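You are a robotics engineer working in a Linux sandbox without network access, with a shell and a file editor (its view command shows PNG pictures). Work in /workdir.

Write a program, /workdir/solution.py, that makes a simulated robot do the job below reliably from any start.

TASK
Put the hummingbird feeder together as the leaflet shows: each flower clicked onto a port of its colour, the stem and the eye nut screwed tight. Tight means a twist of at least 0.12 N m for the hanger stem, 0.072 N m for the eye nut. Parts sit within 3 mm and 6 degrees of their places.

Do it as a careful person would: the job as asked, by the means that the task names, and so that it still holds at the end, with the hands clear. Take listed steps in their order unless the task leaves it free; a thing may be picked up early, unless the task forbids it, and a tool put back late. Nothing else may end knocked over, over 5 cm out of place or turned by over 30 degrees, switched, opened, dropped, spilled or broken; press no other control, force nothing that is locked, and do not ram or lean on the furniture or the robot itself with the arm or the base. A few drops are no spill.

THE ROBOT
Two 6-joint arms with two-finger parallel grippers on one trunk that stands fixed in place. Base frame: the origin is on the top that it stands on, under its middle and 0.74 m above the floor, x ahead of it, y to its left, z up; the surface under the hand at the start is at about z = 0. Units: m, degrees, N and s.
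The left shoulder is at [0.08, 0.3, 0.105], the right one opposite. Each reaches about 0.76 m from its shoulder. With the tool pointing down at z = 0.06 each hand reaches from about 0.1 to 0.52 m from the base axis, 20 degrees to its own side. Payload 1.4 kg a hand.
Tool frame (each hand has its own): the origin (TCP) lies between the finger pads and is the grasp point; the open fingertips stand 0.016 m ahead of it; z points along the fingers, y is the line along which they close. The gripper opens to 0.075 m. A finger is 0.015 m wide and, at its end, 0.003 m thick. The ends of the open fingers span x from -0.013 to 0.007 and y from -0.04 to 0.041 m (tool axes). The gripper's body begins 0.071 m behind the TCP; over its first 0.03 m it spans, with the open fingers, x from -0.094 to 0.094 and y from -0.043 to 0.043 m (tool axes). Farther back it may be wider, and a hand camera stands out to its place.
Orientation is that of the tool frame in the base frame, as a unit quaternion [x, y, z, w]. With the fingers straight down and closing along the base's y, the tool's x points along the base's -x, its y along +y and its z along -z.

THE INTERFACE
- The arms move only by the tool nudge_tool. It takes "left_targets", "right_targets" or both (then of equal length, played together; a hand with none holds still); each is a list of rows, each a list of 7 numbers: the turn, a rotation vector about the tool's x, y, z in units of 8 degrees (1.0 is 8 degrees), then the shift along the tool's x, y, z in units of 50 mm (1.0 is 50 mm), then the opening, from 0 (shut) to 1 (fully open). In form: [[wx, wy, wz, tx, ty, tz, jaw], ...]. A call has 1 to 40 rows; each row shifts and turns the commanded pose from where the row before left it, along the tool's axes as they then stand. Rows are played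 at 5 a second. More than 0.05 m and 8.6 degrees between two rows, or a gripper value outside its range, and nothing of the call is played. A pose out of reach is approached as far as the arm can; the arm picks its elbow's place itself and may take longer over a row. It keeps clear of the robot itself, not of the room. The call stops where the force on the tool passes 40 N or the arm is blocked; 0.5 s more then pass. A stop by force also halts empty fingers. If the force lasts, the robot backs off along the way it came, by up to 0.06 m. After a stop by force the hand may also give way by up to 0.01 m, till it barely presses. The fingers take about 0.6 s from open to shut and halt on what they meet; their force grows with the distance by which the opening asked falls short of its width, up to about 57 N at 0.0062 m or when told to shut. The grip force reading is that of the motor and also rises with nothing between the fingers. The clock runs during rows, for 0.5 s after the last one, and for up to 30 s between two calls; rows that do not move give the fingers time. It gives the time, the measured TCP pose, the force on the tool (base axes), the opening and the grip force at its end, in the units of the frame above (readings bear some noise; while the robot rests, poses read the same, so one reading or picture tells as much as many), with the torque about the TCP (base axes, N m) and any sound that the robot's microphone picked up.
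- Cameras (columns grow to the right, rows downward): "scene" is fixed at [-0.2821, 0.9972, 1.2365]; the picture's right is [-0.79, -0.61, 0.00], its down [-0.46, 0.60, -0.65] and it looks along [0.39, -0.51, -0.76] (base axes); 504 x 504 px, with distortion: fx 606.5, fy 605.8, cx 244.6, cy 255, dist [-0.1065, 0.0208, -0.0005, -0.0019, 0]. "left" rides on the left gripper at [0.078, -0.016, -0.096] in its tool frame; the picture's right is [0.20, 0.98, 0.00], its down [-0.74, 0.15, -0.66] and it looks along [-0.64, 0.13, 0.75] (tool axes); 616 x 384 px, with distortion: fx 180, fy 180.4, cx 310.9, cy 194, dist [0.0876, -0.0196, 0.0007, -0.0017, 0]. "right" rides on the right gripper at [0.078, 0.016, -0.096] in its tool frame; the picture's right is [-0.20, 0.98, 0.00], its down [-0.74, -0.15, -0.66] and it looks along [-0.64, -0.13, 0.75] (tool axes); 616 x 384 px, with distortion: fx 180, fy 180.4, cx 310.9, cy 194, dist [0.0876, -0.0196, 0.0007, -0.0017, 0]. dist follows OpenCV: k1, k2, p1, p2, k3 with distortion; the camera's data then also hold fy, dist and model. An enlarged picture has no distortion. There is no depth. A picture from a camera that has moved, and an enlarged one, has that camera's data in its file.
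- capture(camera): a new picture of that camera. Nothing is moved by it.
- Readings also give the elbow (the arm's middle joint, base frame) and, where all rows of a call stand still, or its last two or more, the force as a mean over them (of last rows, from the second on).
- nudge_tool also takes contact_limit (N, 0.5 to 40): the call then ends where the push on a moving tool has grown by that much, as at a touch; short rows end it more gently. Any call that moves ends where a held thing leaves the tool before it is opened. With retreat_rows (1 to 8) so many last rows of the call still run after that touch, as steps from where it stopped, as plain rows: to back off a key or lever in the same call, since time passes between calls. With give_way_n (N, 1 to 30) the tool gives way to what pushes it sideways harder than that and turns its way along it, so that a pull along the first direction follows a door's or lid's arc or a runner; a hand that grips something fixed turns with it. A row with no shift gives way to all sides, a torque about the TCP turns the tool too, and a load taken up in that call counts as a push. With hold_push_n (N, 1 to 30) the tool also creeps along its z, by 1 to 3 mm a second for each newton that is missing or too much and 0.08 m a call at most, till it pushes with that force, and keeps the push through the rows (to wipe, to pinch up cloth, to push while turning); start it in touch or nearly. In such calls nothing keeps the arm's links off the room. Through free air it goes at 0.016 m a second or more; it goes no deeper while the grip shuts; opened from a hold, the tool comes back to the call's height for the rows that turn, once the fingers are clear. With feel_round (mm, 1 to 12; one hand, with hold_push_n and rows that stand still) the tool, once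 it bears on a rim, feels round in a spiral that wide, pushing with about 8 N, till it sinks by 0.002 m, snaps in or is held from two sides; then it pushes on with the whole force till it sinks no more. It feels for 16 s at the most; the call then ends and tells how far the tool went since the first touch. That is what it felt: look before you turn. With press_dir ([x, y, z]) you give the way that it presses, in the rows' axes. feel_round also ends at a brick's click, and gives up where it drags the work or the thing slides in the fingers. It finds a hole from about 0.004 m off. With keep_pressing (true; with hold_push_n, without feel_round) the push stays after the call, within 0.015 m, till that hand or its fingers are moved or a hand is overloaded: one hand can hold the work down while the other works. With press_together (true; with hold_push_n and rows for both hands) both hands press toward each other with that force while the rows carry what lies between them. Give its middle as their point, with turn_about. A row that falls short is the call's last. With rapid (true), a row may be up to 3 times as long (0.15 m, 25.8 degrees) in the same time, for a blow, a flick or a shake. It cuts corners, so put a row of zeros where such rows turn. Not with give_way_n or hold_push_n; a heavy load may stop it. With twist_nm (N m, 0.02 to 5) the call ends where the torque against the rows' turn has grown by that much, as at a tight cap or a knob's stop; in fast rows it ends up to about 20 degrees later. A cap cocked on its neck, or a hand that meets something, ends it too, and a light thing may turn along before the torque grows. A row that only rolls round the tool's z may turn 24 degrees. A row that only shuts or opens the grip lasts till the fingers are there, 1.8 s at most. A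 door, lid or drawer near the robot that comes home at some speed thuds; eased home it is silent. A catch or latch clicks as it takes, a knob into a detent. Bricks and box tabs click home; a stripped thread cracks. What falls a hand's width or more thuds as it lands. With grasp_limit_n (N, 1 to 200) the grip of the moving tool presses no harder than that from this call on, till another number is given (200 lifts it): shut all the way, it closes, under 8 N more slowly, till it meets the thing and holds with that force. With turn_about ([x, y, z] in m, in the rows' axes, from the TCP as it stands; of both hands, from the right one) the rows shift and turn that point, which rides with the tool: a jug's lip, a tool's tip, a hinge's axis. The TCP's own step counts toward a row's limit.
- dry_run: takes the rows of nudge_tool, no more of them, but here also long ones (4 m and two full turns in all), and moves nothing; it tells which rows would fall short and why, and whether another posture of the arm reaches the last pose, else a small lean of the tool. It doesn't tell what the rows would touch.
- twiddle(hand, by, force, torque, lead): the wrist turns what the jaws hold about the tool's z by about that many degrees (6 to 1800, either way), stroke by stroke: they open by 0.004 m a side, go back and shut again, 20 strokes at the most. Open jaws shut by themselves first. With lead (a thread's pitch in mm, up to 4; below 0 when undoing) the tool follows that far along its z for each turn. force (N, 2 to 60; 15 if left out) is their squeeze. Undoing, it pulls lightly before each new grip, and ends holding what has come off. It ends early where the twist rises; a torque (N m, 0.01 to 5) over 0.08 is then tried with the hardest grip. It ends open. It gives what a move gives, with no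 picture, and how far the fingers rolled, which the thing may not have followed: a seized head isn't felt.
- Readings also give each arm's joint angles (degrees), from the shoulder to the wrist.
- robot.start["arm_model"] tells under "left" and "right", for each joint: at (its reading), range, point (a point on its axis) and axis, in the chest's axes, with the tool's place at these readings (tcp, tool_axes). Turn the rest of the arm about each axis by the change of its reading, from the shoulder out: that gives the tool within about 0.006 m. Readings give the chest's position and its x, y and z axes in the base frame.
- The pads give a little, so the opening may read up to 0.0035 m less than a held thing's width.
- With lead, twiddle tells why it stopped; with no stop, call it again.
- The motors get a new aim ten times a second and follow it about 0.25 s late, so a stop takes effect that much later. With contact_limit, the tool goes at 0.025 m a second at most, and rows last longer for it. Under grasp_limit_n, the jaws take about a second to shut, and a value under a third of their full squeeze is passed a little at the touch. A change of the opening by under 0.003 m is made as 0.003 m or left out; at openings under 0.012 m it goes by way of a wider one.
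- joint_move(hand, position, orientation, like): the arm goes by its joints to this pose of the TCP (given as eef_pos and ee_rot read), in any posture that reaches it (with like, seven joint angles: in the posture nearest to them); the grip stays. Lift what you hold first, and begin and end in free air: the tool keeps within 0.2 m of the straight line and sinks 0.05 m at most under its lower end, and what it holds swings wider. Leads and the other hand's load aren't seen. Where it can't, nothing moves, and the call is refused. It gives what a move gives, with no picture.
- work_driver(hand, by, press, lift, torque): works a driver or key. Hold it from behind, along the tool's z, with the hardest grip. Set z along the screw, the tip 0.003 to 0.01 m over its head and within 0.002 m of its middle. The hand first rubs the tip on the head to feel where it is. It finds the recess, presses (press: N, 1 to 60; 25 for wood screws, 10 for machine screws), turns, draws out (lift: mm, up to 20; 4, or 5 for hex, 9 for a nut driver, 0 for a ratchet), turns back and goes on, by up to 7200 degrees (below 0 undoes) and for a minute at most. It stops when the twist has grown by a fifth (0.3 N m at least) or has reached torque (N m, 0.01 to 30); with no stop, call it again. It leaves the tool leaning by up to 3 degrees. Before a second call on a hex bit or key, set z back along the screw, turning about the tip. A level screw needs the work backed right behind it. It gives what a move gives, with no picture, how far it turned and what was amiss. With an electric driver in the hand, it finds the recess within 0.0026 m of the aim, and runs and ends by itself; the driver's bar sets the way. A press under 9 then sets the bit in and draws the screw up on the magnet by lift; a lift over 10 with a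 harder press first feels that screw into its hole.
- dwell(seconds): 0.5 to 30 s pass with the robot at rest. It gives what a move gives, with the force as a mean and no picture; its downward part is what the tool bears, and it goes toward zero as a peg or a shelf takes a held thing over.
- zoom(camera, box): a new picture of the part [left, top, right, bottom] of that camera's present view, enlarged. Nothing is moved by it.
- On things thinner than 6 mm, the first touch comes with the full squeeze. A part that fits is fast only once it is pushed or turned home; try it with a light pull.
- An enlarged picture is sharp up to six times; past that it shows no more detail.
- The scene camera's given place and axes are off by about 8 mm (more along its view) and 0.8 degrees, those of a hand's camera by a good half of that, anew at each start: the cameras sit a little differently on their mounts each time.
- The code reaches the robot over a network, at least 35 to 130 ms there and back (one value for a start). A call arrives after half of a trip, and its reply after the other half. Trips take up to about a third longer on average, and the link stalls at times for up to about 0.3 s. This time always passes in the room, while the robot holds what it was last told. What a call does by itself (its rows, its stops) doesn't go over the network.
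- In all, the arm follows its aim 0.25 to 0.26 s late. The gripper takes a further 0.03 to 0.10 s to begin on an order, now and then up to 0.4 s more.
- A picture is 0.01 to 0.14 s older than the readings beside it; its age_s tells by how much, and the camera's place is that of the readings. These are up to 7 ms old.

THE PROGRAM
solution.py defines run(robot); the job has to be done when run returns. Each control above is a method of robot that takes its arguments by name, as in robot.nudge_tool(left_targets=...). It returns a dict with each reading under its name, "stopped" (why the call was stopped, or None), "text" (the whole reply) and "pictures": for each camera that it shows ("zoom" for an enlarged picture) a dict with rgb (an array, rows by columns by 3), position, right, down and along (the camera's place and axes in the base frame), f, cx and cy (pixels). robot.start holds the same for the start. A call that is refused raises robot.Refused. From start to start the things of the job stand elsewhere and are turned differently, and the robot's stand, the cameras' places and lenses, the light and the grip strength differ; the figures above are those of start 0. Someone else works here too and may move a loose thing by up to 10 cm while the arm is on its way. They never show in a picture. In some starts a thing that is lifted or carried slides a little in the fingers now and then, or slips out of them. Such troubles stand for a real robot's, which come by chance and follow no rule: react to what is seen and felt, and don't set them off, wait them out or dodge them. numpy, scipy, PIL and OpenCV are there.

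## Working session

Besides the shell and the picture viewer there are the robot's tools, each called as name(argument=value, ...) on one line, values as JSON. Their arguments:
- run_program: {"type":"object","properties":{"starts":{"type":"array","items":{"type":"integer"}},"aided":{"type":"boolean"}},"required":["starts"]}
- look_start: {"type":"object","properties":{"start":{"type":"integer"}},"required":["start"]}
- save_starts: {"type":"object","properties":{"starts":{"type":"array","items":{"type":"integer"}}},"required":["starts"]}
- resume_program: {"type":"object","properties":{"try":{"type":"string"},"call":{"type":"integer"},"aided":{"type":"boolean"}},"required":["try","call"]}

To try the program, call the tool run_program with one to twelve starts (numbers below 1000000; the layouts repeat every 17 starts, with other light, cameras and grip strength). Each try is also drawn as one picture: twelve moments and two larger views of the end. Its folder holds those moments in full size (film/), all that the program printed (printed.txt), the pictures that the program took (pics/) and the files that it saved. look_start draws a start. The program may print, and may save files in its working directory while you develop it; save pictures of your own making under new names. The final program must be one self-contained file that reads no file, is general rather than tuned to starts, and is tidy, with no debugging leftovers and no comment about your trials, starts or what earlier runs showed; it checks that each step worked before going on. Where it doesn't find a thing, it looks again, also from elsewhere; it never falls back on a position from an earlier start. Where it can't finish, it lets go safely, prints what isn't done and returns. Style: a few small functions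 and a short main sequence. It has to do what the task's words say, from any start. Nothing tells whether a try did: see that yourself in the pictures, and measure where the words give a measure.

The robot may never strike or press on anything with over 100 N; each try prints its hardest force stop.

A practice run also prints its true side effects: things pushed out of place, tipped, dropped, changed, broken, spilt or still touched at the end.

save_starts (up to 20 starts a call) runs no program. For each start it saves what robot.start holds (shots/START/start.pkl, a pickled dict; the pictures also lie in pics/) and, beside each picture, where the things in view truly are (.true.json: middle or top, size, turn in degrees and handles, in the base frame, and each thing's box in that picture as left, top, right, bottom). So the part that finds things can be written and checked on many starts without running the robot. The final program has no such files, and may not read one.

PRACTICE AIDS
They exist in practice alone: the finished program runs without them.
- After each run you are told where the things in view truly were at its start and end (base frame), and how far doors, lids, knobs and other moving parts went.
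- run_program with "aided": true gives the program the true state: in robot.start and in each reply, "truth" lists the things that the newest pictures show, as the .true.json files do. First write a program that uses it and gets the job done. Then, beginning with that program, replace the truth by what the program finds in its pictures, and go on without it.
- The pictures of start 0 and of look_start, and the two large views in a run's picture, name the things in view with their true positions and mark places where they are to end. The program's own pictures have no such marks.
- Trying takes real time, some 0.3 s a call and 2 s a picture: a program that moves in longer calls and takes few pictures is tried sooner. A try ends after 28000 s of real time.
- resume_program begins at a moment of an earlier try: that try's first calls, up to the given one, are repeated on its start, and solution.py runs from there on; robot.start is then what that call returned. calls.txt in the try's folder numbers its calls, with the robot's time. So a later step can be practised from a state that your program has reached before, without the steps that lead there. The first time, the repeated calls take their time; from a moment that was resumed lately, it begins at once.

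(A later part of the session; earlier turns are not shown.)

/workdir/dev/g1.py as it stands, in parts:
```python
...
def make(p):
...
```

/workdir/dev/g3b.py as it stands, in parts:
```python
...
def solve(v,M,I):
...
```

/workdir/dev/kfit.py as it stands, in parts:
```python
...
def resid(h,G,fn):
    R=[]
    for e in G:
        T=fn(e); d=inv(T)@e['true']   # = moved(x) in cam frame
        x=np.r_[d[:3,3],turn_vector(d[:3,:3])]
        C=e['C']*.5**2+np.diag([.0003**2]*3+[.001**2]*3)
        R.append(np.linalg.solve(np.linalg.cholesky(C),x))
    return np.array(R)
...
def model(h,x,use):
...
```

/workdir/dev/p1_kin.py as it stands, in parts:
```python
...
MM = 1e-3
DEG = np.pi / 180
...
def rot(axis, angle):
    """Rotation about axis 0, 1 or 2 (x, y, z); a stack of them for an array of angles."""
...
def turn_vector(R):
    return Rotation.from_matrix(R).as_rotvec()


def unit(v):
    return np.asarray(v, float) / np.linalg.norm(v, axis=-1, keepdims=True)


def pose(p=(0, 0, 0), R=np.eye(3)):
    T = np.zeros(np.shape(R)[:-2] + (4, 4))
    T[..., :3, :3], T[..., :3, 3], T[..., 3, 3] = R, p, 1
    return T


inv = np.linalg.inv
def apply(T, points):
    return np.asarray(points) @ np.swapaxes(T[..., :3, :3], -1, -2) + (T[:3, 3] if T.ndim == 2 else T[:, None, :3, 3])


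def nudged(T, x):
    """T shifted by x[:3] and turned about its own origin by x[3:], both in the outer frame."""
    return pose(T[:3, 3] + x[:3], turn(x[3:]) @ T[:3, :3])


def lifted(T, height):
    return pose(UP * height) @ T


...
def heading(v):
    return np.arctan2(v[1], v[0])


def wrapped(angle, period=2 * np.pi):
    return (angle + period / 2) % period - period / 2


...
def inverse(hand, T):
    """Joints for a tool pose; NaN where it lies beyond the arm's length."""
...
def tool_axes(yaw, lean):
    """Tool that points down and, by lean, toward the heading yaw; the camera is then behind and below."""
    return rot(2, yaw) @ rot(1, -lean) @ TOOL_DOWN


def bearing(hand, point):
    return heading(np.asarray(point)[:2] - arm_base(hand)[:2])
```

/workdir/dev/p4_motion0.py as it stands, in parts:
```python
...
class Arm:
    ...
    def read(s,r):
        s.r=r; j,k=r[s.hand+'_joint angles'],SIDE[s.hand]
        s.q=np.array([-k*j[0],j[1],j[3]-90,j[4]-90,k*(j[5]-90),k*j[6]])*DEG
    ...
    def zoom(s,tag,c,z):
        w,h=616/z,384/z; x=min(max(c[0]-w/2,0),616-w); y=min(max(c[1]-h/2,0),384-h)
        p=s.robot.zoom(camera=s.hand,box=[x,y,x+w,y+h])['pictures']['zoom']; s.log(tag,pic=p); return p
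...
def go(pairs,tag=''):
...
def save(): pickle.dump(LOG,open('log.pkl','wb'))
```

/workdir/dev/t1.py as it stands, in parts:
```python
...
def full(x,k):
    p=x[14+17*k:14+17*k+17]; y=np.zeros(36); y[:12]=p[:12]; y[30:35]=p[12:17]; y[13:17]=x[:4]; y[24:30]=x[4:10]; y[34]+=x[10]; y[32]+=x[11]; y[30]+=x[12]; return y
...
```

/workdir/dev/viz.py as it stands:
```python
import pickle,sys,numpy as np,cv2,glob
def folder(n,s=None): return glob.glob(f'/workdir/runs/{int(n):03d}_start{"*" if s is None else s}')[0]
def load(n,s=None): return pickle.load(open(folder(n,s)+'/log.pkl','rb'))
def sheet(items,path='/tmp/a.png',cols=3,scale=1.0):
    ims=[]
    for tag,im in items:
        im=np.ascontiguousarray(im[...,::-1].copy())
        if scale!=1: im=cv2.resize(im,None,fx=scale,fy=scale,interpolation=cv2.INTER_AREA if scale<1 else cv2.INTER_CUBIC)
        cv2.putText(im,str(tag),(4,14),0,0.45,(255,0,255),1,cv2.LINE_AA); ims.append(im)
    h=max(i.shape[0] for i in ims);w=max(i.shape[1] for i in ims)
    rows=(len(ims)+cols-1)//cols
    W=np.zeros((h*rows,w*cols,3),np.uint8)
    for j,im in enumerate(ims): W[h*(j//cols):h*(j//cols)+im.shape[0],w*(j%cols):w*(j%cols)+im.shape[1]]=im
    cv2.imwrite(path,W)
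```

View /tmp/a.png

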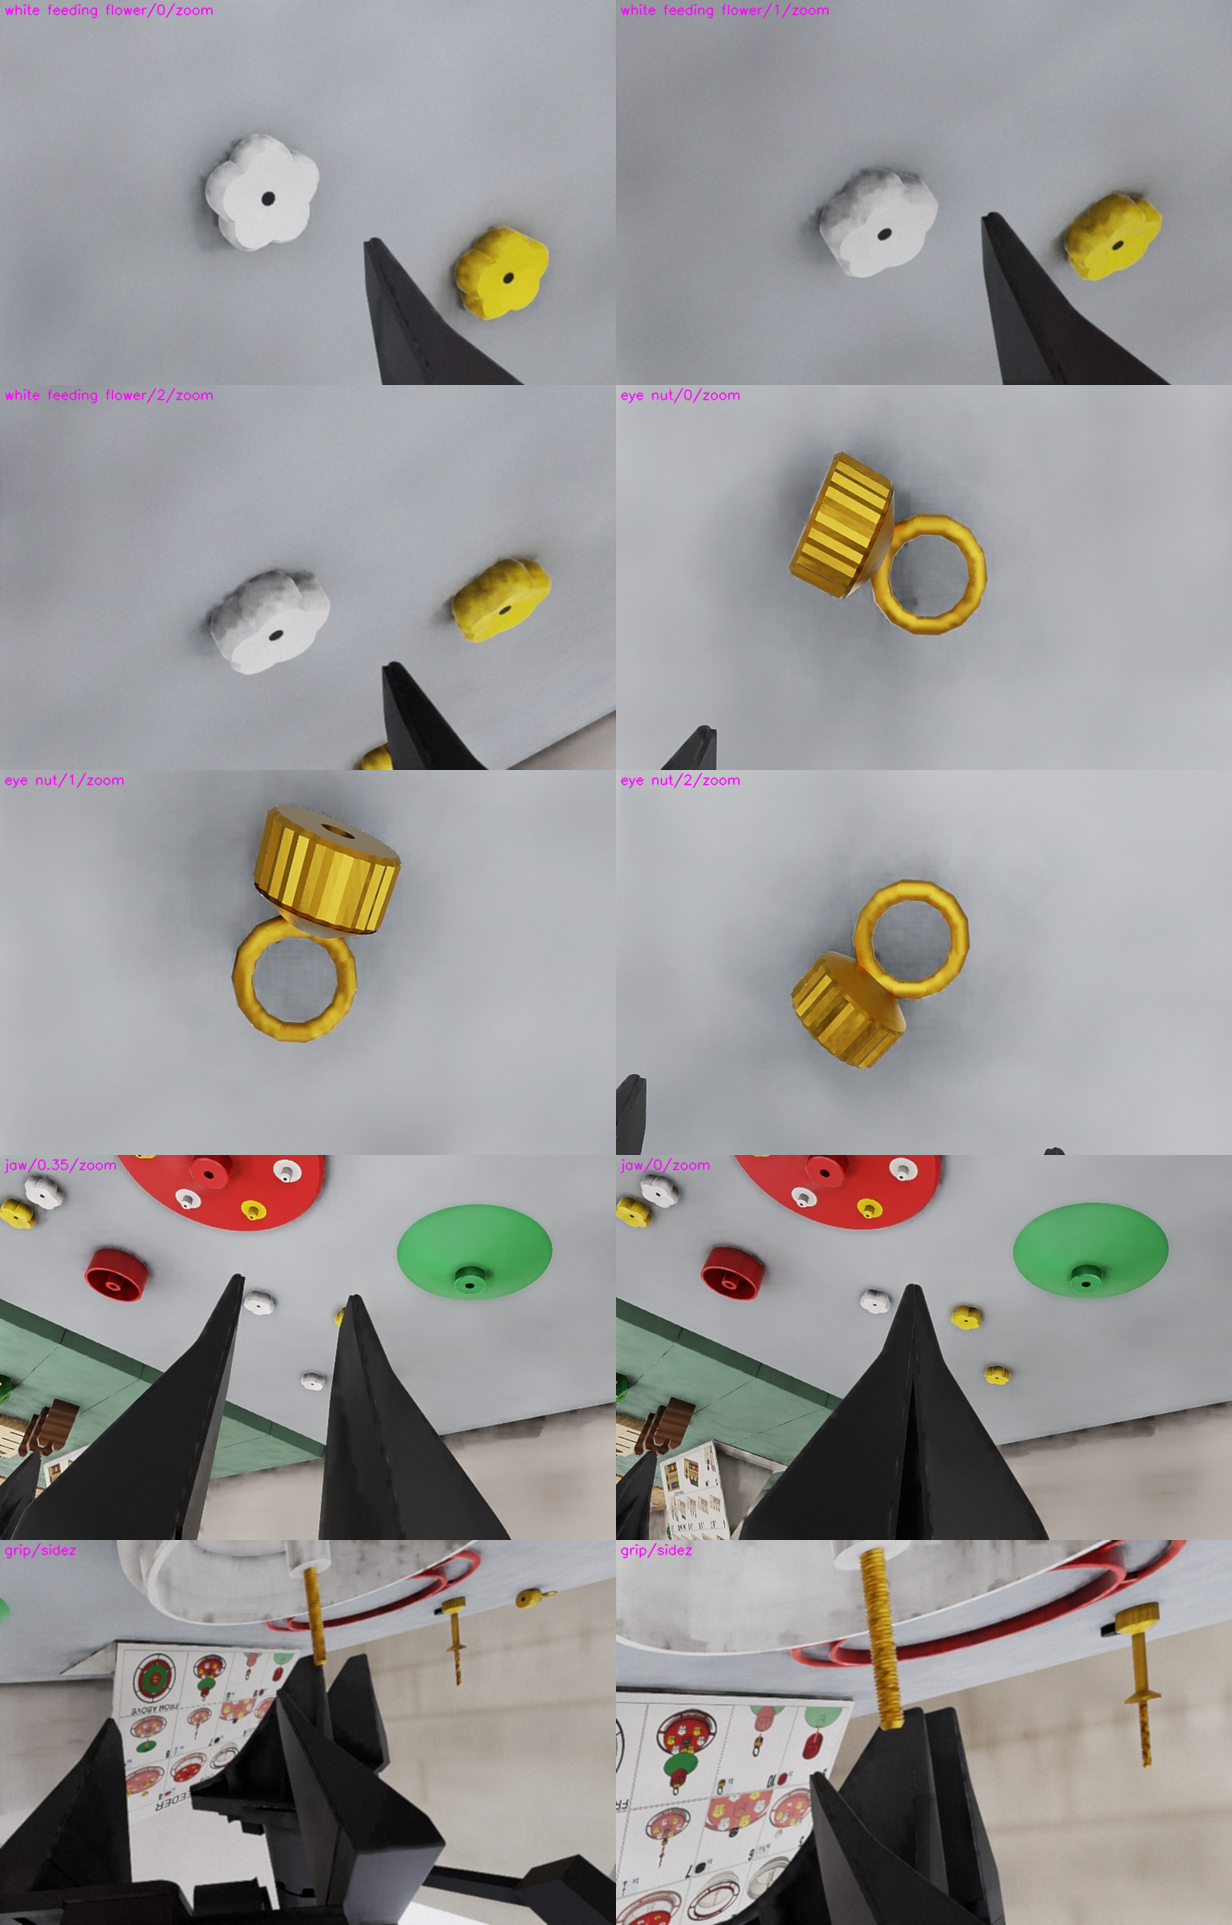

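```bash
cd /workdir/dev; cat > e4.py <<'E'
def run(robot):
    L,R=Arm(robot,'left'),Arm(robot,'right')
    try:
        go([(A,inverse(A.hand,pose(A.r[A.hand+'_eef_pos']+np.array([0,0,.055]),tool_axes(bearing(A.hand,A.r[A.hand+'_eef_pos']),9*DEG))) ) for A in (L,R)])
        go([(A,np.array([0,0,0,-6,0,0])*DEG) for A in (L,R)])
        rolls=[-90,0,90]
        for k,(a,b) in enumerate(((-55,-100),(0,-55),(55,0),(100,55))):
            for roll in rolls:
                go([(A,np.array([az,0,0,-6,0,roll])*DEG) for A,az in ((L,a),(R,b))],'survey')
                for A in (L,R):
                    A.zoom('survey',[308,192],1)
                    if roll==0: A.zoom('tips',[311,172],4)
            rolls=rolls[::-1]
    finally:
        save()
E
cat p1_kin.py p4_motion0.py e4.py > ../solution.py
```

```text
(no output)
```

run_program(starts=[0,1,3,4,6,7])

```text
start 0: the program ran to its end; ended at 36 s after 46 calls; force stops 0; side effects: none; picture: runs/008_start0/film.png
truly, at the start (base frame, m): nectar basin middle [0.288, 0.194, 0.042], turned -93.0 degrees; perch ring middle [0.297, 0.489, 0.006], turned -83.0 degrees; feeder cover middle [0.279, -0.076, 0.011], turned -96.0 degrees; sealing ring middle [0.01, 0.469, 0.004], turned -52.0 degrees; rain guard middle [0.457, 0.111, 0.014], turned -86.0 degrees; ant moat middle [0.441, -0.027, 0.013], turned -74.0 degrees; yellow feeding flower middle [0.575, -0.065, 0.006], turned 72.0 degrees; white feeding flower middle [0.045, -0.117, 0.006], turned -17.0 degrees; yellow feeding flower middle [0.327, -0.225, 0.006], turned -50.0 degrees; white feeding flower middle [0.155, 0.148, 0.006], turned -115.0 degrees; yellow feeding flower middle [0.457, -0.183, 0.006], turned 39.0 degrees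; white feeding flower middle [0.069, 0.102, 0.006], turned -110.0 degrees; hanger stem middle [0.295, 0.66, 0.061], turned -90.0 degrees; eye nut middle [0.425, 0.733, 0.013], turned 108.0 degrees; leaflet middle [0.614, 0.452, 0.133], turned -85.0 degrees; notched upright middle [0.365, -0.715, 0.043], turned -82.0 degrees
truly, at the end (base frame, m): nectar basin middle [0.288, 0.194, 0.042], turned -93.0 degrees; perch ring middle [0.297, 0.489, 0.006], turned -83.0 degrees; feeder cover middle [0.279, -0.076, 0.011], turned -96.0 degrees; sealing ring middle [0.01, 0.469, 0.004], turned -52.0 degrees; rain guard middle [0.457, 0.111, 0.014], turned -86.0 degrees; ant moat middle [0.441, -0.027, 0.013], turned -74.0 degrees; yellow feeding flower middle [0.575, -0.065, 0.006], turned 72.0 degrees; white feeding flower middle [0.045, -0.117, 0.006], turned -17.0 degrees; yellow feeding flower middle [0.327, -0.225, 0.006], turned -50.0 degrees; yellow feeding flower middle [0.457, -0.183, 0.006], turned 39.0 degrees; white feeding flower middle [0.069, 0.102, 0.006], turned -110.0 degrees; hanger stem middle [0.295, 0.66, 0.061], turned -90.0 degrees; eye nut middle [0.425, 0.733, 0.013], turned 108.0 degrees

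start 1: the program ran to its end; ended at 37 s after 46 calls; force stops 0; side effects: none; picture: runs/008_start1/film.png
truly, at the start (base frame, m): nectar basin middle [0.258, -0.185, 0.042], turned 174.0 degrees; perch ring middle [0.245, 0.098, 0.006], turned 172.0 degrees; feeder cover middle [0.123, -0.473, 0.011], turned -96.0 degrees; sealing ring middle [0.307, 0.342, 0.004], turned 32.0 degrees; rain guard middle [0.455, -0.381, 0.014], turned -57.0 degrees; ant moat middle [0.183, -0.672, 0.013], turned -84.0 degrees; yellow feeding flower middle [0.319, -0.56, 0.006], turned 1.0 degrees; white feeding flower middle [0.34, -0.649, 0.006], turned -96.0 degrees; yellow feeding flower middle [0.293, -0.474, 0.006], turned -79.0 degrees; white feeding flower middle [0.406, -0.65, 0.006], turned -8.0 degrees; yellow feeding flower middle [0.499, -0.606, 0.006], turned 159.0 degrees; white feeding flower middle [0.136, -0.337, 0.006], turned -126.0 degrees; hanger stem middle [0.333, 0.266, 0.061], turned -93.0 degrees; eye nut middle [0.419, 0.038, 0.013], turned -1.0 degrees; leaflet middle [0.585, 0.007, 0.133], turned -101.0 degrees
truly, at the end (base frame, m): nectar basin middle [0.258, -0.185, 0.042], turned 174.0 degrees; perch ring middle [0.245, 0.098, 0.006], turned 172.0 degrees; feeder cover middle [0.123, -0.473, 0.011], turned -96.0 degrees; sealing ring middle [0.307, 0.342, 0.004], turned 32.0 degrees; rain guard middle [0.455, -0.381, 0.014], turned -57.0 degrees; ant moat middle [0.183, -0.672, 0.013], turned -84.0 degrees; white feeding flower middle [0.136, -0.337, 0.006], turned -126.0 degrees; hanger stem middle [0.333, 0.266, 0.061], turned -93.0 degrees; eye nut middle [0.419, 0.038, 0.013], turned -1.0 degrees;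 leaflet middle [0.585, 0.007, 0.133], turned -101.0 degrees

start 3: the program ran to its end; ended at 36 s after 46 calls; force stops 0; side effects: none; picture: runs/008_start3/film.png
truly, at the start (base frame, m): nectar basin middle [0.365, -0.157, 0.042], turned -179.0 degrees; perch ring middle [0.24, 0.104, 0.006], turned 82.0 degrees; feeder cover middle [0.232, -0.418, 0.011], turned -53.0 degrees; sealing ring middle [0.452, 0.136, 0.004], turned -126.0 degrees; rain guard middle [0.587, -0.308, 0.014], turned 75.0 degrees; ant moat middle [0.5, -0.454, 0.013], turned 171.0 degrees; yellow feeding flower middle [0.18, -0.578, 0.006], turned 147.0 degrees; white feeding flower middle [0.245, -0.696, 0.006], turned 165.0 degrees; yellow feeding flower middle [0.406, -0.496, 0.006], turned 154.0 degrees; white feeding flower middle [0.494, -0.595, 0.006], turned -105.0 degrees; yellow feeding flower middle [0.601, -0.483, 0.006], turned -34.0 degrees; white feeding flower middle [0.199, -0.639, 0.006], turned 139.0 degrees; hanger stem middle [0.427, 0.22, 0.061], turned -84.0 degrees; eye nut middle [0.351, 0.331, 0.013], turned -173.0 degrees; leaflet middle [0.603, 0.032, 0.133], turned -86.0 degrees
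truly, at the end (base frame, m): nectar basin middle [0.365, -0.157, 0.042], turned -179.0 degrees; perch ring middle [0.24, 0.104, 0.006], turned 82.0 degrees; feeder cover middle [0.232, -0.418, 0.011], turned -53.0 degrees; sealing ring middle [0.452, 0.136, 0.004], turned -126.0 degrees; rain guard middle [0.587, -0.308, 0.014], turned 75.0 degrees; ant moat middle [0.5, -0.454, 0.013], turned 171.0 degrees; yellow feeding flower middle [0.18, -0.578, 0.006], turned 147.0 degrees; white feeding flower middle [0.245, -0.696, 0.006], turned 165.0 degrees; yellow feeding flower middle [0.406, -0.496, 0.006], turned 154.0 degrees; white feeding flower middle [0.494, -0.595, 0.006], turned -105.0 degrees; yellow feeding flower middle [0.601, -0.483, 0.006], turned -34.0 degrees; white feeding flower middle [0.199, -0.639, 0.006], turned 139.0 degrees; hanger stem middle [0.427, 0.22, 0.061], turned -84.0 degrees; eye nut middle [0.351, 0.331, 0.013], turned -173.0 degrees; leaflet middle [0.603, 0.032, 0.133], turned -86.0 degrees

start 4: the program ran to its end; ended at 38 s after 46 calls; force stops 0; side effects: none; picture: runs/008_start4/film.png
truly, at the start (base frame, m): nectar basin middle [0.278, -0.224, 0.042], turned -87.0 degrees; perch ring middle [0.301, 0.008, 0.006], turned -76.0 degrees; feeder cover middle [0.235, -0.45, 0.011], turned -70.0 degrees; sealing ring middle [0.123, -0.054, 0.004], turned 161.0 degrees; rain guard middle [0.462, -0.369, 0.014], turned -95.0 degrees; ant moat middle [0.418, -0.504, 0.013], turned -79.0 degrees; yellow feeding flower middle [0.401, -0.589, 0.006], turned 157.0 degrees; white feeding flower middle [0.113, -0.589, 0.006], turned 178.0 degrees; yellow feeding flower middle [0.291, -0.688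, 0.006], turned -142.0 degrees; white feeding flower middle [0.043, -0.443, 0.006], turned 107.0 degrees; yellow feeding flower middle [0.278, -0.611, 0.006], turned 2.0 degrees; white feeding flower middle [0.444, -0.67, 0.006], turned 65.0 degrees; hanger stem middle [0.218, 0.206, 0.061], turned -129.0 degrees; eye nut middle [0.061, 0.106, 0.013], turned -164.0 degrees; leaflet middle [0.571, -0.076, 0.133], turned -89.0 degrees
truly, at the end (base frame, m): nectar basin middle [0.278, -0.224, 0.042], turned -87.0 degrees; perch ring middle [0.301, 0.008, 0.006], turned -76.0 degrees; feeder cover middle [0.235, -0.45, 0.011], turned -70.0 degrees; sealing ring middle [0.123, -0.054, 0.004], turned 161.0 degrees; rain guard middle [0.462, -0.369, 0.014], turned -95.0 degrees; white feeding flower middle [0.113, -0.589, 0.006], turned 178.0 degrees; white feeding flower middle [0.043, -0.443, 0.006], turned 107.0 degrees; yellow feeding flower middle [0.278, -0.611, 0.006], turned 2.0 degrees; hanger stem middle [0.218, 0.206, 0.061], turned -129.0 degrees; eye nut middle [0.061, 0.106, 0.013], turned -164.0 degrees; leaflet middle [0.571, -0.076, 0.133], turned -89.0 degrees

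start 6: the program ran to its end; ended at 38 s after 46 calls; force stops 0; side effects: none; picture: runs/008_start6/film.png
truly, at the start (base frame, m): nectar basin middle [0.243, -0.113, 0.042], turned -169.0 degrees; perch ring middle [0.305, 0.149, 0.006], turned -169.0 degrees; feeder cover middle [0.224, -0.349, 0.011], turned -103.0 degrees; rain guard middle [0.422, -0.28, 0.014], turned -91.0 degrees; ant moat middle [0.556, -0.466, 0.013], turned 136.0 degrees; yellow feeding flower middle [0.208, -0.51, 0.006], turned -169.0 degrees; white feeding flower middle [0.354, -0.42, 0.006], turned 2.0 degrees; yellow feeding flower middle [0.239, -0.604, 0.006], turned -29.0 degrees; white feeding flower middle [0.423, -0.433, 0.006], turned -144.0 degrees; yellow feeding flower middle [0.596, -0.221, 0.006], turned -34.0 degrees; white feeding flower middle [0.438, -0.085, 0.006], turned -121.0 degrees; hanger stem middle [0.342, 0.315, 0.061], turned -96.0 degrees; eye nut middle [0.048, 0.136, 0.013], turned 145.0 degrees; leaflet middle [0.626, 0.071, 0.133], turned -88.0 degrees
truly, at the end (base frame, m): nectar basin middle [0.243, -0.113, 0.042], turned -169.0 degrees; perch ring middle [0.305, 0.149, 0.006], turned -169.0 degrees; feeder cover middle [0.224, -0.349, 0.011], turned -103.0 degrees; rain guard middle [0.422, -0.28, 0.014], turned -91.0 degrees; ant moat middle [0.556, -0.466, 0.013], turned 136.0 degrees; yellow feeding flower middle [0.208, -0.51, 0.006], turned -169.0 degrees; white feeding flower middle [0.354, -0.42, 0.006], turned 2.0 degrees; yellow feeding flower middle [0.239, -0.604, 0.006], turned -29.0 degrees; white feeding flower middle [0.423, -0.433, 0.006], turned -144.0 degrees; yellow feeding flower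 middle [0.596, -0.221, 0.006], turned -34.0 degrees; white feeding flower middle [0.438, -0.085, 0.006], turned -121.0 degrees; hanger stem middle [0.342, 0.315, 0.061], turned -96.0 degrees; eye nut middle [0.048, 0.136, 0.013], turned 145.0 degrees

start 7: the program ran to its end; ended at 35 s after 46 calls; force stops 0; side effects: none; picture: runs/008_start7/film.png
truly, at the start (base frame, m): nectar basin middle [0.175, -0.111, 0.042], turned -91.0 degrees; perch ring middle [0.29, 0.176, 0.006], turned 2.0 degrees; feeder cover middle [0.269, -0.325, 0.011], turned 97.0 degrees; sealing ring middle [0.146, 0.215, 0.004], turned 148.0 degrees; rain guard middle [0.445, -0.234, 0.014], turned -96.0 degrees; ant moat middle [0.547, -0.392, 0.013], turned -11.0 degrees; yellow feeding flower middle [0.112, -0.536, 0.006], turned -24.0 degrees; white feeding flower middle [0.122, -0.394, 0.006], turned -13.0 degrees; yellow feeding flower middle [0.232, -0.509, 0.006], turned -81.0 degrees; white feeding flower middle [0.56, -0.227, 0.006], turned 47.0 degrees; yellow feeding flower middle [0.339, -0.508, 0.006], turned 154.0 degrees; white feeding flower middle [0.405, -0.462, 0.006], turned -52.0 degrees; hanger stem middle [0.248, 0.346, 0.061], turned -122.0 degrees; eye nut middle [0.125, 0.116, 0.013], turned -149.0 degrees; leaflet middle [0.584, 0.073, 0.133], turned -99.0 degrees
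truly, at the end (base frame, m): nectar basin middle [0.175, -0.111, 0.042], turned -91.0 degrees; perch ring middle [0.29, 0.176, 0.006], turned 2.0 degrees; feeder cover middle [0.269, -0.325, 0.011], turned 97.0 degrees; sealing ring middle [0.146, 0.215, 0.004], turned 148.0 degrees; rain guard middle [0.445, -0.234, 0.014], turned -96.0 degrees; ant moat middle [0.547, -0.392, 0.013], turned -11.0 degrees; yellow feeding flower middle [0.112, -0.536, 0.006], turned -24.0 degrees; white feeding flower middle [0.122, -0.394, 0.006], turned -13.0 degrees; yellow feeding flower middle [0.232, -0.509, 0.006], turned -81.0 degrees; white feeding flower middle [0.56, -0.227, 0.006], turned 47.0 degrees; yellow feeding flower middle [0.339, -0.508, 0.006], turned 154.0 degrees; white feeding flower middle [0.405, -0.462, 0.006], turned -52.0 degrees; hanger stem middle [0.248, 0.346, 0.061], turned -122.0 degrees; eye nut middle [0.125, 0.116, 0.013], turned -149.0 degrees; leaflet middle [0.584, 0.073, 0.133], turned -99.0 degrees
SHORT right [ 0.  -1.   3.3 -0.1  0.4  0.5] None ["left joints allow a turn about the tool's z of: [220.0, -20.0]", "right joints allow a turn about the tool's z of: [220.0, -20.0]"]
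```

```bash
cd /workdir/dev; du -sh ../runs; df -h /workdir | tail -1; python3 -c "
from viz import *
L=load(8,0)
it=[(e['hand'][0]+str(np.round(np.degrees(e['q'][[0,5]]))),e['pic']['rgb']) for e in L if 'pic' in e and e['tag']=='survey']
print({k:v for k,v in [e for e in L if 'pic' in e][0]['pic'].items() if k!='rgb'}, it[0][1].shape)
sheet(it[0::2]+it[1::2],cols=3,scale=.7)
"
```

```text
480M	../runs
/dev/vda        252G  1.9G   80G   3% /
{'position': array([0.3141, 0.1559, 0.2886]), 'right': array([ 0.72  , -0.6832,  0.1215]), 'down': array([-0.567 , -0.4784,  0.6706]), 'along': array([-0.4001, -0.5517, -0.7318]), 'f': 190.1, 'cx': 307.8, 'cy': 195.7, 'age_s': 0.029} (385, 616, 3)
```

View /tmp/a.png

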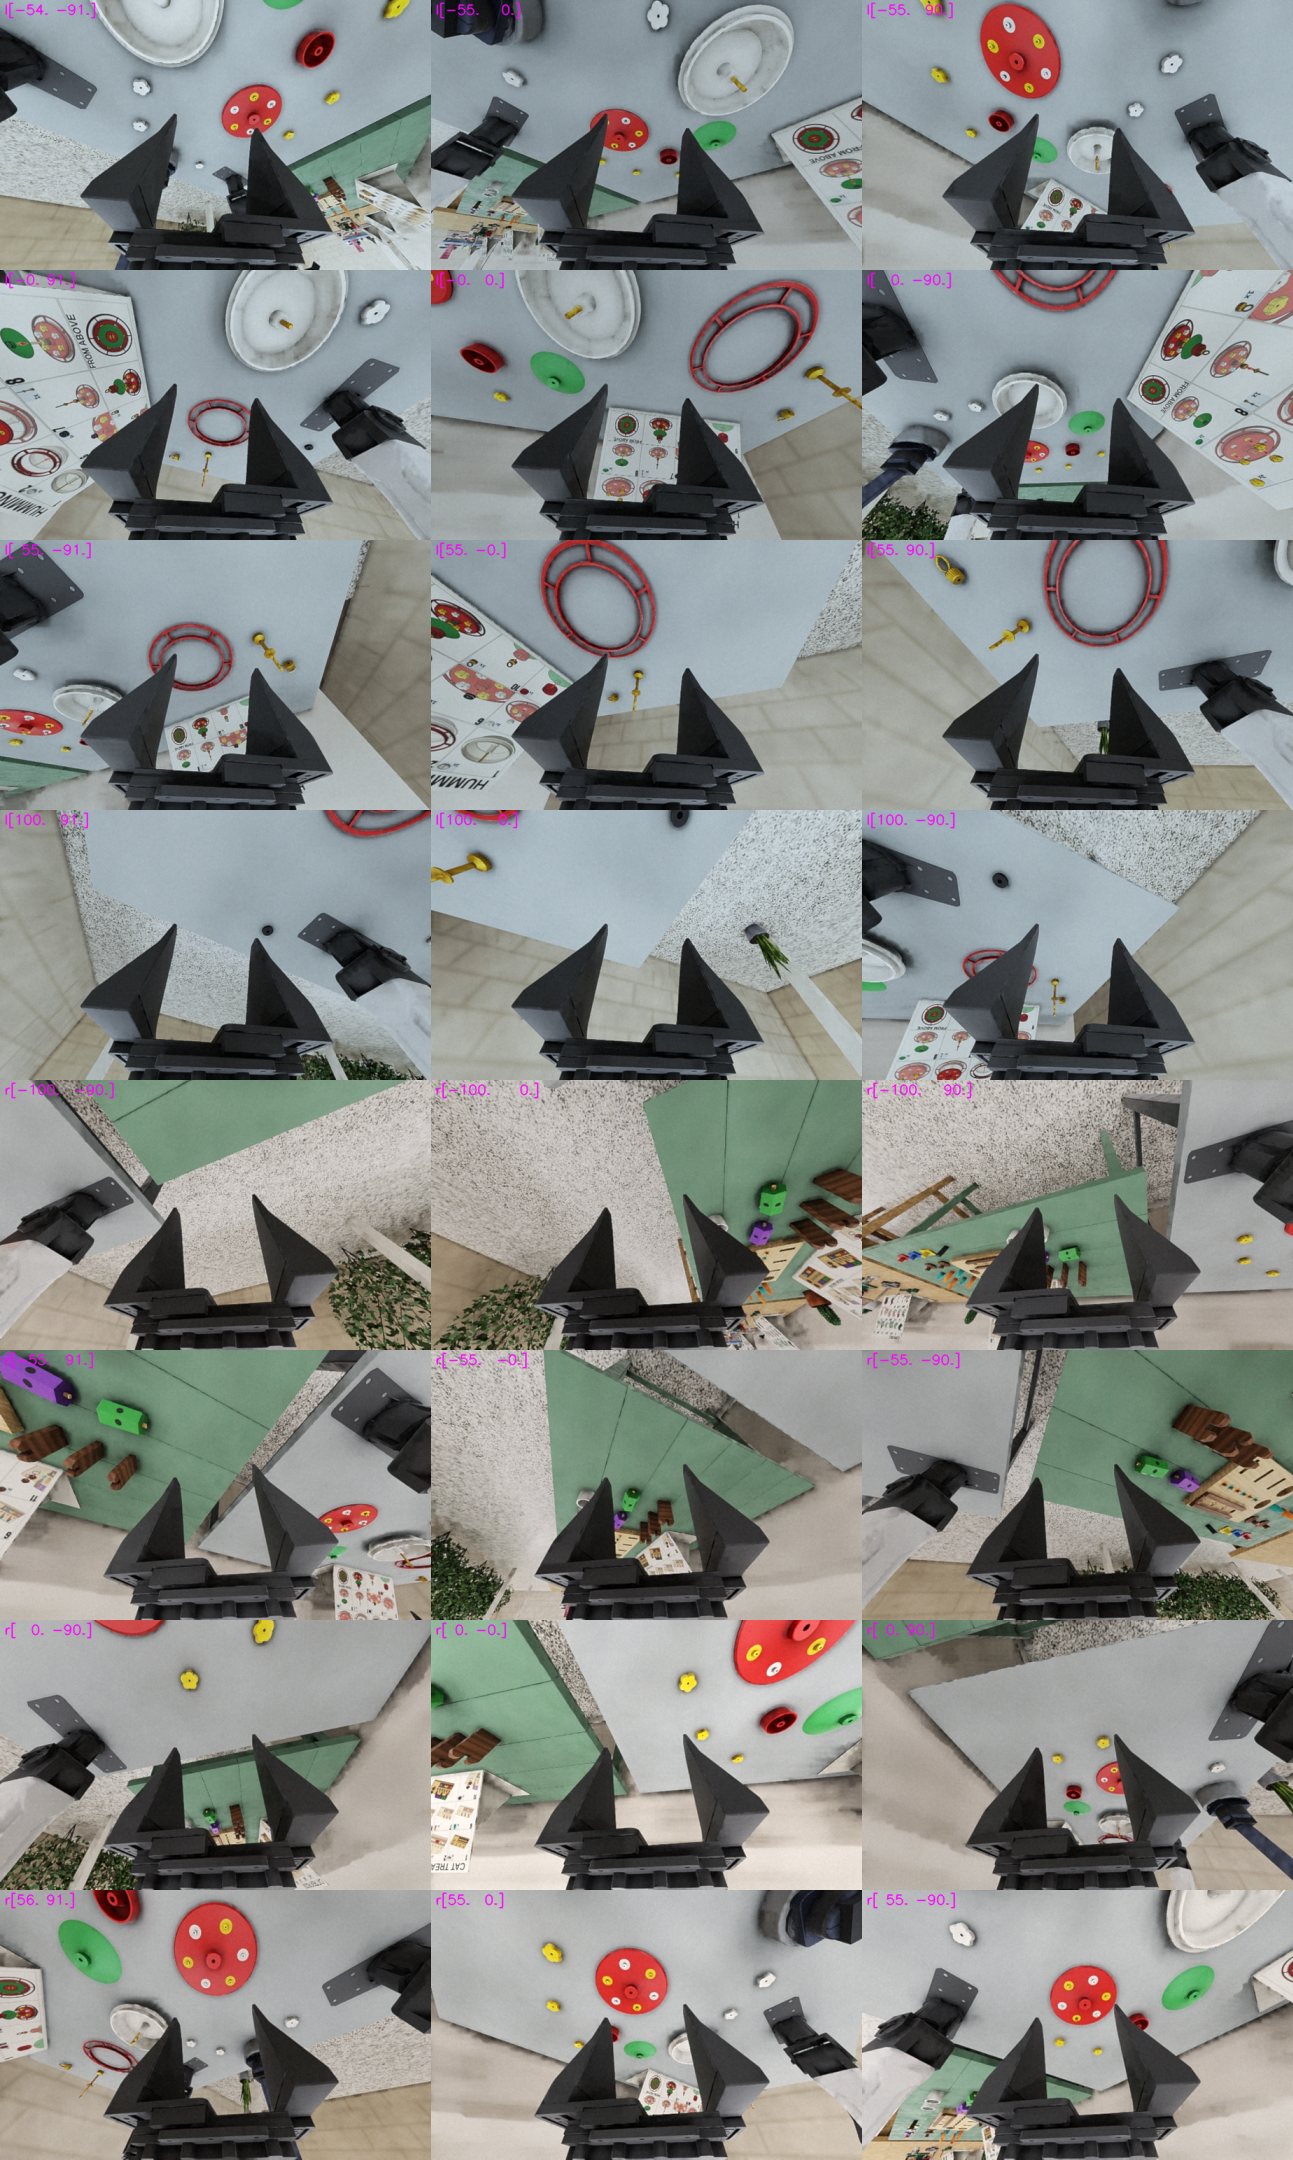

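```bash
cd /workdir/dev; cat > p2_shapes.py <<'E'


# --------------------------------------------------------------------- parts
# Sizes are given in mm. A part's frame has z along its hole, from its underside.


def circle(radius, z, at=(0, 0), n=48):
    a = np.arange(n) * 2 * np.pi / n
    return np.c_[at[0] + radius * np.cos(a), at[1] + radius * np.sin(a), np.full(n, z)] * MM


def lathe(*profile, at=(0, 0), n=48):
    """A convex piece, turned from (radius, z) pairs."""
    return np.vstack([circle(radius, z, at, n) for radius, z in profile])


def around(radius, n, first=0):
    return circle(radius, 0, n=n)[first:, :2] / MM


def hoop(section, n):
    """The convex pieces of a ring with the given (radius, z) section."""
    cuts = np.stack([circle(radius, z, n=n) for radius, z in section], 1)
    return [np.vstack(pair) for pair in zip(cuts, np.roll(cuts, 1, 0))]


def tube(radius, z, thickness, n):
    return hoop(around(thickness, 12) + (radius, z), n)


def flower_outline(colour, p=dict(R=7.6, r=6.9, c=1.2, h=11, dot=1.7)):
    R, r, c, h = p["R"], p["r"], p["c"], p["h"]
    petals = [lathe((r - c, 0), (r, c), (r, h - c), (r - c, h), at=at, n=24) for at in around(R, 5)]
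    return [(colour, petals), ("black", [circle(p["dot"], h)])]


def port_outline(at):
    return [circle(10.2, 6, at), lathe((3.5, 6), (3.5, 14), at=at)]
E
cat > p3_vision.py <<'E'


# -------------------------------------------------------------------- vision


class Picture:
    """An undistorted picture with the pose of its camera."""

    def __init__(self, data, camera):
        self.rgb, self.camera = data["rgb"].astype(np.float32), camera
        self.f, self.centre = data["f"], np.array([data["cx"], data["cy"]])
        self.size = np.array(self.rgb.shape[1::-1])
        r, g, b = cv2.split(self.rgb)
        self.shade = dict(red=r - g, green=g - r, yellow=np.minimum(r, g) - b, white=np.minimum(r, b),
                          black=-np.maximum(np.maximum(r, g), b))
        self.dark = self.shade["black"] > -65

    def pixels(self, points):
        P = apply(inv(self.camera), points)
        return P[..., :2] / np.maximum(P[..., 2:], 0.01) * self.f + self.centre

    def ray(self, pixel):
        return unit(self.camera[:3, :3] @ np.r_[(pixel - self.centre) / self.f, 1])

    def inside(self, pixels, border=3):
        return ((pixels > border) & (pixels < self.size - 1 - border)).all(-1)


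def sample(image, pixels, order=1):
    return map_coordinates(image, [pixels[..., 1], pixels[..., 0]], order=order, mode="nearest")


def silhouette(picture, pieces, T):
    """The pieces' corners in space, the two ends of each side of their outlines, and the mask that they cover."""
    points = apply(T, np.vstack(pieces))
    pixels = picture.pixels(points).astype(np.float32)
    mask, sides, first = np.zeros(picture.dark.shape, np.uint8), [], 0
    for piece in pieces:
        hull = first + cv2.convexHull(pixels[first:first + len(piece)], returnPoints=False)[:, 0]
        cv2.fillConvexPoly(mask, np.int32(pixels[hull] * 16), 1, shift=4)
        sides.append([hull, np.r_[hull[1:], hull[0]]])
        first += len(piece)
    return points, np.hstack(sides), mask


def outline(picture, pieces, T, screen=0):
    """Points along the part of the pieces' outline that is in view, and its outward normals in the picture."""
    points, (a, b), mask = silhouette(picture, pieces, T)
    side = picture.pixels(points[b]) - picture.pixels(points[a])
    length = np.linalg.norm(side, axis=1) + 1e-9
    run = np.cumsum(length)
    along = np.arange(0.5, run[-1], np.clip(run[-1] / 150, 1.5, 6))
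    k = np.searchsorted(run, along)
    points = points[b[k]] + (points[a[k]] - points[b[k]]) * ((run[k] - along) / length[k])[:, None]
    normals = side[k, ::-1] * (1, -1) / length[k, None]
    beside = picture.pixels(points) + 2 * normals
    keep = picture.inside(beside) & (sample(mask | screen, beside, 0) == 0)
    return points[keep], normals[keep]


def edge_offsets(picture, colour, pixels, normals, reach):
    """How far along each normal the colour ends, and whether it clearly does; NaN where a finger is in the way."""
    steps = np.arange(-reach - 2, reach + 2.1, 0.5)
    profile = sample(picture.shade[colour], pixels[:, None] + normals[:, None] * steps[:, None])
    fall = -2 * gaussian_filter1d(profile, 2, axis=1, order=1)
    k = 2 + np.argmax((fall * np.exp(-0.5 * (steps / reach) ** 2))[:, 2:-2], axis=1)
    before, peak, after = (fall[np.arange(len(k)), k + d] for d in (-1, 0, 1))
    offsets = steps[k] + 0.25 * np.clip((before - after) / np.minimum(before - 2 * peak + after, -1e-6), -2, 2)
    if colour != "black":
        hidden = sample(picture.dark, pixels + normals * (offsets[:, None] + 3), 0) | sample(picture.dark, pixels - normals, 0)
        offsets[hidden] = np.nan
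    return offsets, peak > 4


def fit(picture, shape, guess, spread, doubt=0.008, screen=0):
    """Pull a shape onto its edges in the picture, from a guess that is off by up to doubt.
    Gives the pose, its covariance and the share of the outline that lies on an edge."""
    T, prior = guess, np.diag(np.r_[np.array(spread, float) ** -2, 0.3 ** -2])
    reach = np.clip(doubt * picture.f / np.linalg.norm(T[:3, 3] - picture.camera[:3, 3]), 3, 40)
    for reach in np.geomspace(reach, 2.5, 6):
        slopes, offsets, clear = [], [], []
        for colour, pieces in shape:
            points, normals = outline(picture, pieces, T, screen)
            offset, strong = edge_offsets(picture, colour, picture.pixels(points), normals, reach)
            P = apply(inv(picture.camera), points)
            push = np.c_[normals, -(normals * P[:, :2]).sum(1) / P[:, 2]] * picture.f / P[:, 2:] @ picture.camera[:3, :3].T
            slopes.append(np.c_[push, np.cross(points - T[:3, 3], push), np.ones(len(P))])
            offsets.append(offset)
            clear.append(strong)
        slopes, offsets, clear = np.vstack(slopes), np.hstack(offsets), np.hstack(clear)
        shown = ~np.isnan(offsets)
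        J, y = slopes[shown & clear], offsets[shown & clear]
        drift, step = np.r_[pose_error(T, guess), 0], np.zeros(7)
        for scale in np.geomspace(reach, reach / 4, 4):
            weight = 1 / (1 + ((y - J @ step) / scale) ** 2) / (scale ** 2 * max(0.5, len(y) / 150))
            information = J.T * weight @ J + prior
            step = np.linalg.solve(information, J.T * weight @ y - prior @ drift)
        T = nudged(T, step[:6])
    return T, inv(information)[:6, :6], (abs(y - J @ step) < 0.6 + picture.f / 800).sum() / max(shown.sum(), 15)
E
python3 - <<'E'
s=open('/workdir/dev/p1_kin.py').read()
if 'def pose_error' not in s:
    s=s.replace('''def lifted(T''','''def pose_error(T, reference):
    """The shift and turn that nudge the reference to T."""
    return np.concatenate([T[..., :3, 3] - reference[..., :3, 3],
                           turn_vector(T[..., :3, :3] @ np.swapaxes(reference[..., :3, :3], -1, -2))], -1)


def lifted(T''')
    open('/workdir/dev/p1_kin.py','w').write(s)
E
cat > dv.py <<'E'
import pickle,sys,glob,json,re,time
for _f in sorted(glob.glob('/workdir/dev/p[1-3]_*.py')): exec(open(_f).read())
from viz import *
from scipy.optimize import least_squares
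np.set_printoptions(precision=2,suppress=True,linewidth=200)
def campose(p): return pose(p['position'],Rotation.from_matrix(np.array([p['right'],p['down'],p['along']]).T).as_matrix())
def draw(pic,items,scale=1,crop=None):
    im=cv2.resize(pic.rgb.astype(np.uint8),None,fx=scale,fy=scale,interpolation=cv2.INTER_CUBIC); U=[]
    for shape,T in items:
        for c,pieces in shape:
            P,N=outline(pic,pieces,T); u=(pic.pixels(P)+.5)*scale-.5; U.append(u)
            for v in u: cv2.circle(im,(int(v[0]*16),int(v[1]*16)),8,(0,0,255) if c!='black' else (0,255,255),-1,cv2.LINE_AA,4)
    if crop:
        c=np.vstack(U).mean(0).astype(int); im=cv2.getRectSubPix(im,crop,(float(c[0]),float(c[1])))
    return im
def truth(s):
    allt=[]
    for c in ['scene','left','right']:
        for t in json.load(open(f'/workdir/shots/{s%17}/pics/000_{c}.true.json'))['things']:
            if not any(t['name']==u['name'] and t['centre']==u['centre'] for u in allt): allt.append(t)
    return allt
def geomfit(views,make,p0,free,spread=(.003,.003,.003,.004,.004,.05),iters=5,doubt=.004):
    """views: list of (picture,T guess). Fits shape parameters jointly with poses."""
    p=dict(p0); Ts=[fit(pic,make(p),T,(.01,.01,.01)+tuple(spread[3:]),doubt)[0] for pic,T in views]
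    for it in range(iters):
        obs=[]; sh=make(p)
        for (pic,G),T in zip(views,Ts):
            o=[]
            for gi,(c,pieces) in enumerate(sh):
                P,N=outline(pic,pieces,T)
                if not len(P): continue
                off,ok=edge_offsets(pic,c,pic.pixels(P),N,5 if it<2 else 3); ok&=~np.isnan(off)
                # express samples as combination of two corners
                pts,(a,b),_=silhouette(pic,pieces,T); d=pts[b]-pts[a]; t=np.clip(((P[:,None]-pts[a])*d).sum(-1)/((d*d).sum(-1)+1e-18),0,1)
                k=np.argmin(np.linalg.norm(pts[a]+t[...,None]*d-P[:,None],axis=-1),1); t=t[np.arange(len(k)),k]
                o.append((gi,a[k][ok],b[k][ok],t[ok,None],N[ok],(pic.pixels(P)+N*off[:,None])[ok]))
            obs.append(o)
        def res(x):
            q=dict(p); q.update({k:p[k]+x[6*len(Ts)+i] for i,k in enumerate(free)}); V=[np.vstack(g[1]) for g in make(q)]; R=[]
            for n,((pic,G),T,o) in enumerate(zip(views,Ts,obs)):
                T=nudged(T,x[6*n:6*n+6]*[1e-3,1e-3,1e-3,1e-2,1e-2,1e-2])
                for gi,a,b,t,N,Q in o: R.append(((pic.pixels(apply(T,V[gi][a]*(1-t)+V[gi][b]*t))-Q)*N).sum(1))
                R.append(pose_error(T,G)/spread*.5)
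            R.append(x[6*len(Ts):]/5); return np.concatenate(R)
        r=least_squares(res,np.zeros(6*len(Ts)+len(free)),loss='cauchy',f_scale=1 if it<2 else .5,max_nfev=8,diff_step=None)
        Ts=[nudged(T,r.x[6*n:6*n+6]*[1e-3,1e-3,1e-3,1e-2,1e-2,1e-2]) for n,T in enumerate(Ts)]
        p.update({k:p[k]+r.x[6*len(Ts)+i] for i,k in enumerate(free)})
    print('n',len(r.fun),'med',np.median(abs(r.fun)).round(3),{k:round(float(p[k]),2) for k in free},'dz',np.array([(T-G)[2,3] for T,(_,G) in zip(Ts,views)])*1e3)
    return p,Ts
E
cat > g5.py <<'E'
from dv import *
exec(open('kfit.py').read().split("if __name__")[0].split("from scipy.optimize import least_squares")[1])
L=load(4); tr=truth(12)
# calibrated cameras for run 4
cal={}
for f,h,G in groups:
    if f=='pnp4.pkl':
        sg=np.r_[[2]*6,[4]*3,[.5]*3,[.5]*6,[1]*6,[.3]*6,[10,4,4],[.3,1,.3]]
        x=least_squares(lambda x:np.r_[resid(h,G,model(h,x,['sag','base'])).ravel(),x/sg],np.zeros(36),loss='soft_l1').x; cal[h]=model(h,x,['sag','base'])
pics={k:Picture(e['pic'],cal[e['hand']](e)) for k,e in enumerate(L) if 'pic' in e and 'dist' not in e['pic']}
pickle.dump({k:(L[k]['tag'],L[k]['pic'],p.camera) for k,p in pics.items()},open('pics4.pkl','wb'))
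E
python3 g5.py; cat > g6.py <<'E'
from dv import *
pics={k:Picture(d,c) for k,(t,d,c) in pickle.load(open('pics4.pkl','rb')).items()}; tr=truth(12)
out=[]
V=[]
for t in tr:
    if t['name']=='yellow feeding flower':
        for k,pic in pics.items():
            u=pic.pixels(np.array(t['centre']))
            if pic.inside(u,70) and pic.f>450 and sample(pic.shade['yellow'],u[None]+[8,8])[0]>60:
                best=max((fit(pic,flower_outline('yellow'),pose([*t['centre'][:2],0],rot(2,a*DEG)),(.01,.01,.005,.005,.005,.3))+(a,) for a in range(0,72,12)),key=lambda r:r[2])
                print(k,pic.f,t['yaw'],wrapped(heading(best[0][:,0])/DEG-t['yaw'],72),best[2]); V.append((pic,pose(best[0][:3,3]*[1,1,0],rot(2,heading(best[0][:,0])))))
p,Ts=geomfit(V,lambda p:flower_outline('yellow',p),dict(R=7.6,r=6.9,c=1.2,h=11,dot=1.7),['R','r','c','dot'],(.003,.003,.001,.004,.004,.05))
sheet([('',draw(pic,[(flower_outline('yellow',p),T)],3,(400,400))) for (pic,_),T in zip(V,Ts)][:8],cols=4)
E
python3 g6.py
```

```text
42 733.8 107.0 -19.010260427603484 0.7066666666666667
45 823.6 107.0 -17.139865770952312 0.7083333333333334
48 823.1 107.0 -18.971194926132057 0.7101449275362319
128 548.1 107.0 -18.99237213723751 0.9375
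131 548.1 107.0 -17.158574223914343 0.9206349206349206
137 548.1 107.0 -16.95678189199637 0.9298245614035088
128 548.1 -66.0 -18.41753623502632 0.9473684210526315
137 548.1 -66.0 -19.11918439167752 0.9272727272727272
n 472 med 0.202 {'R': 6.09, 'r': 8.39, 'c': 1.79, 'dot': -0.03} dz [ 5.59  6.8   3.93 -0.02 -0.33 -0.15  0.01  0.01]
```

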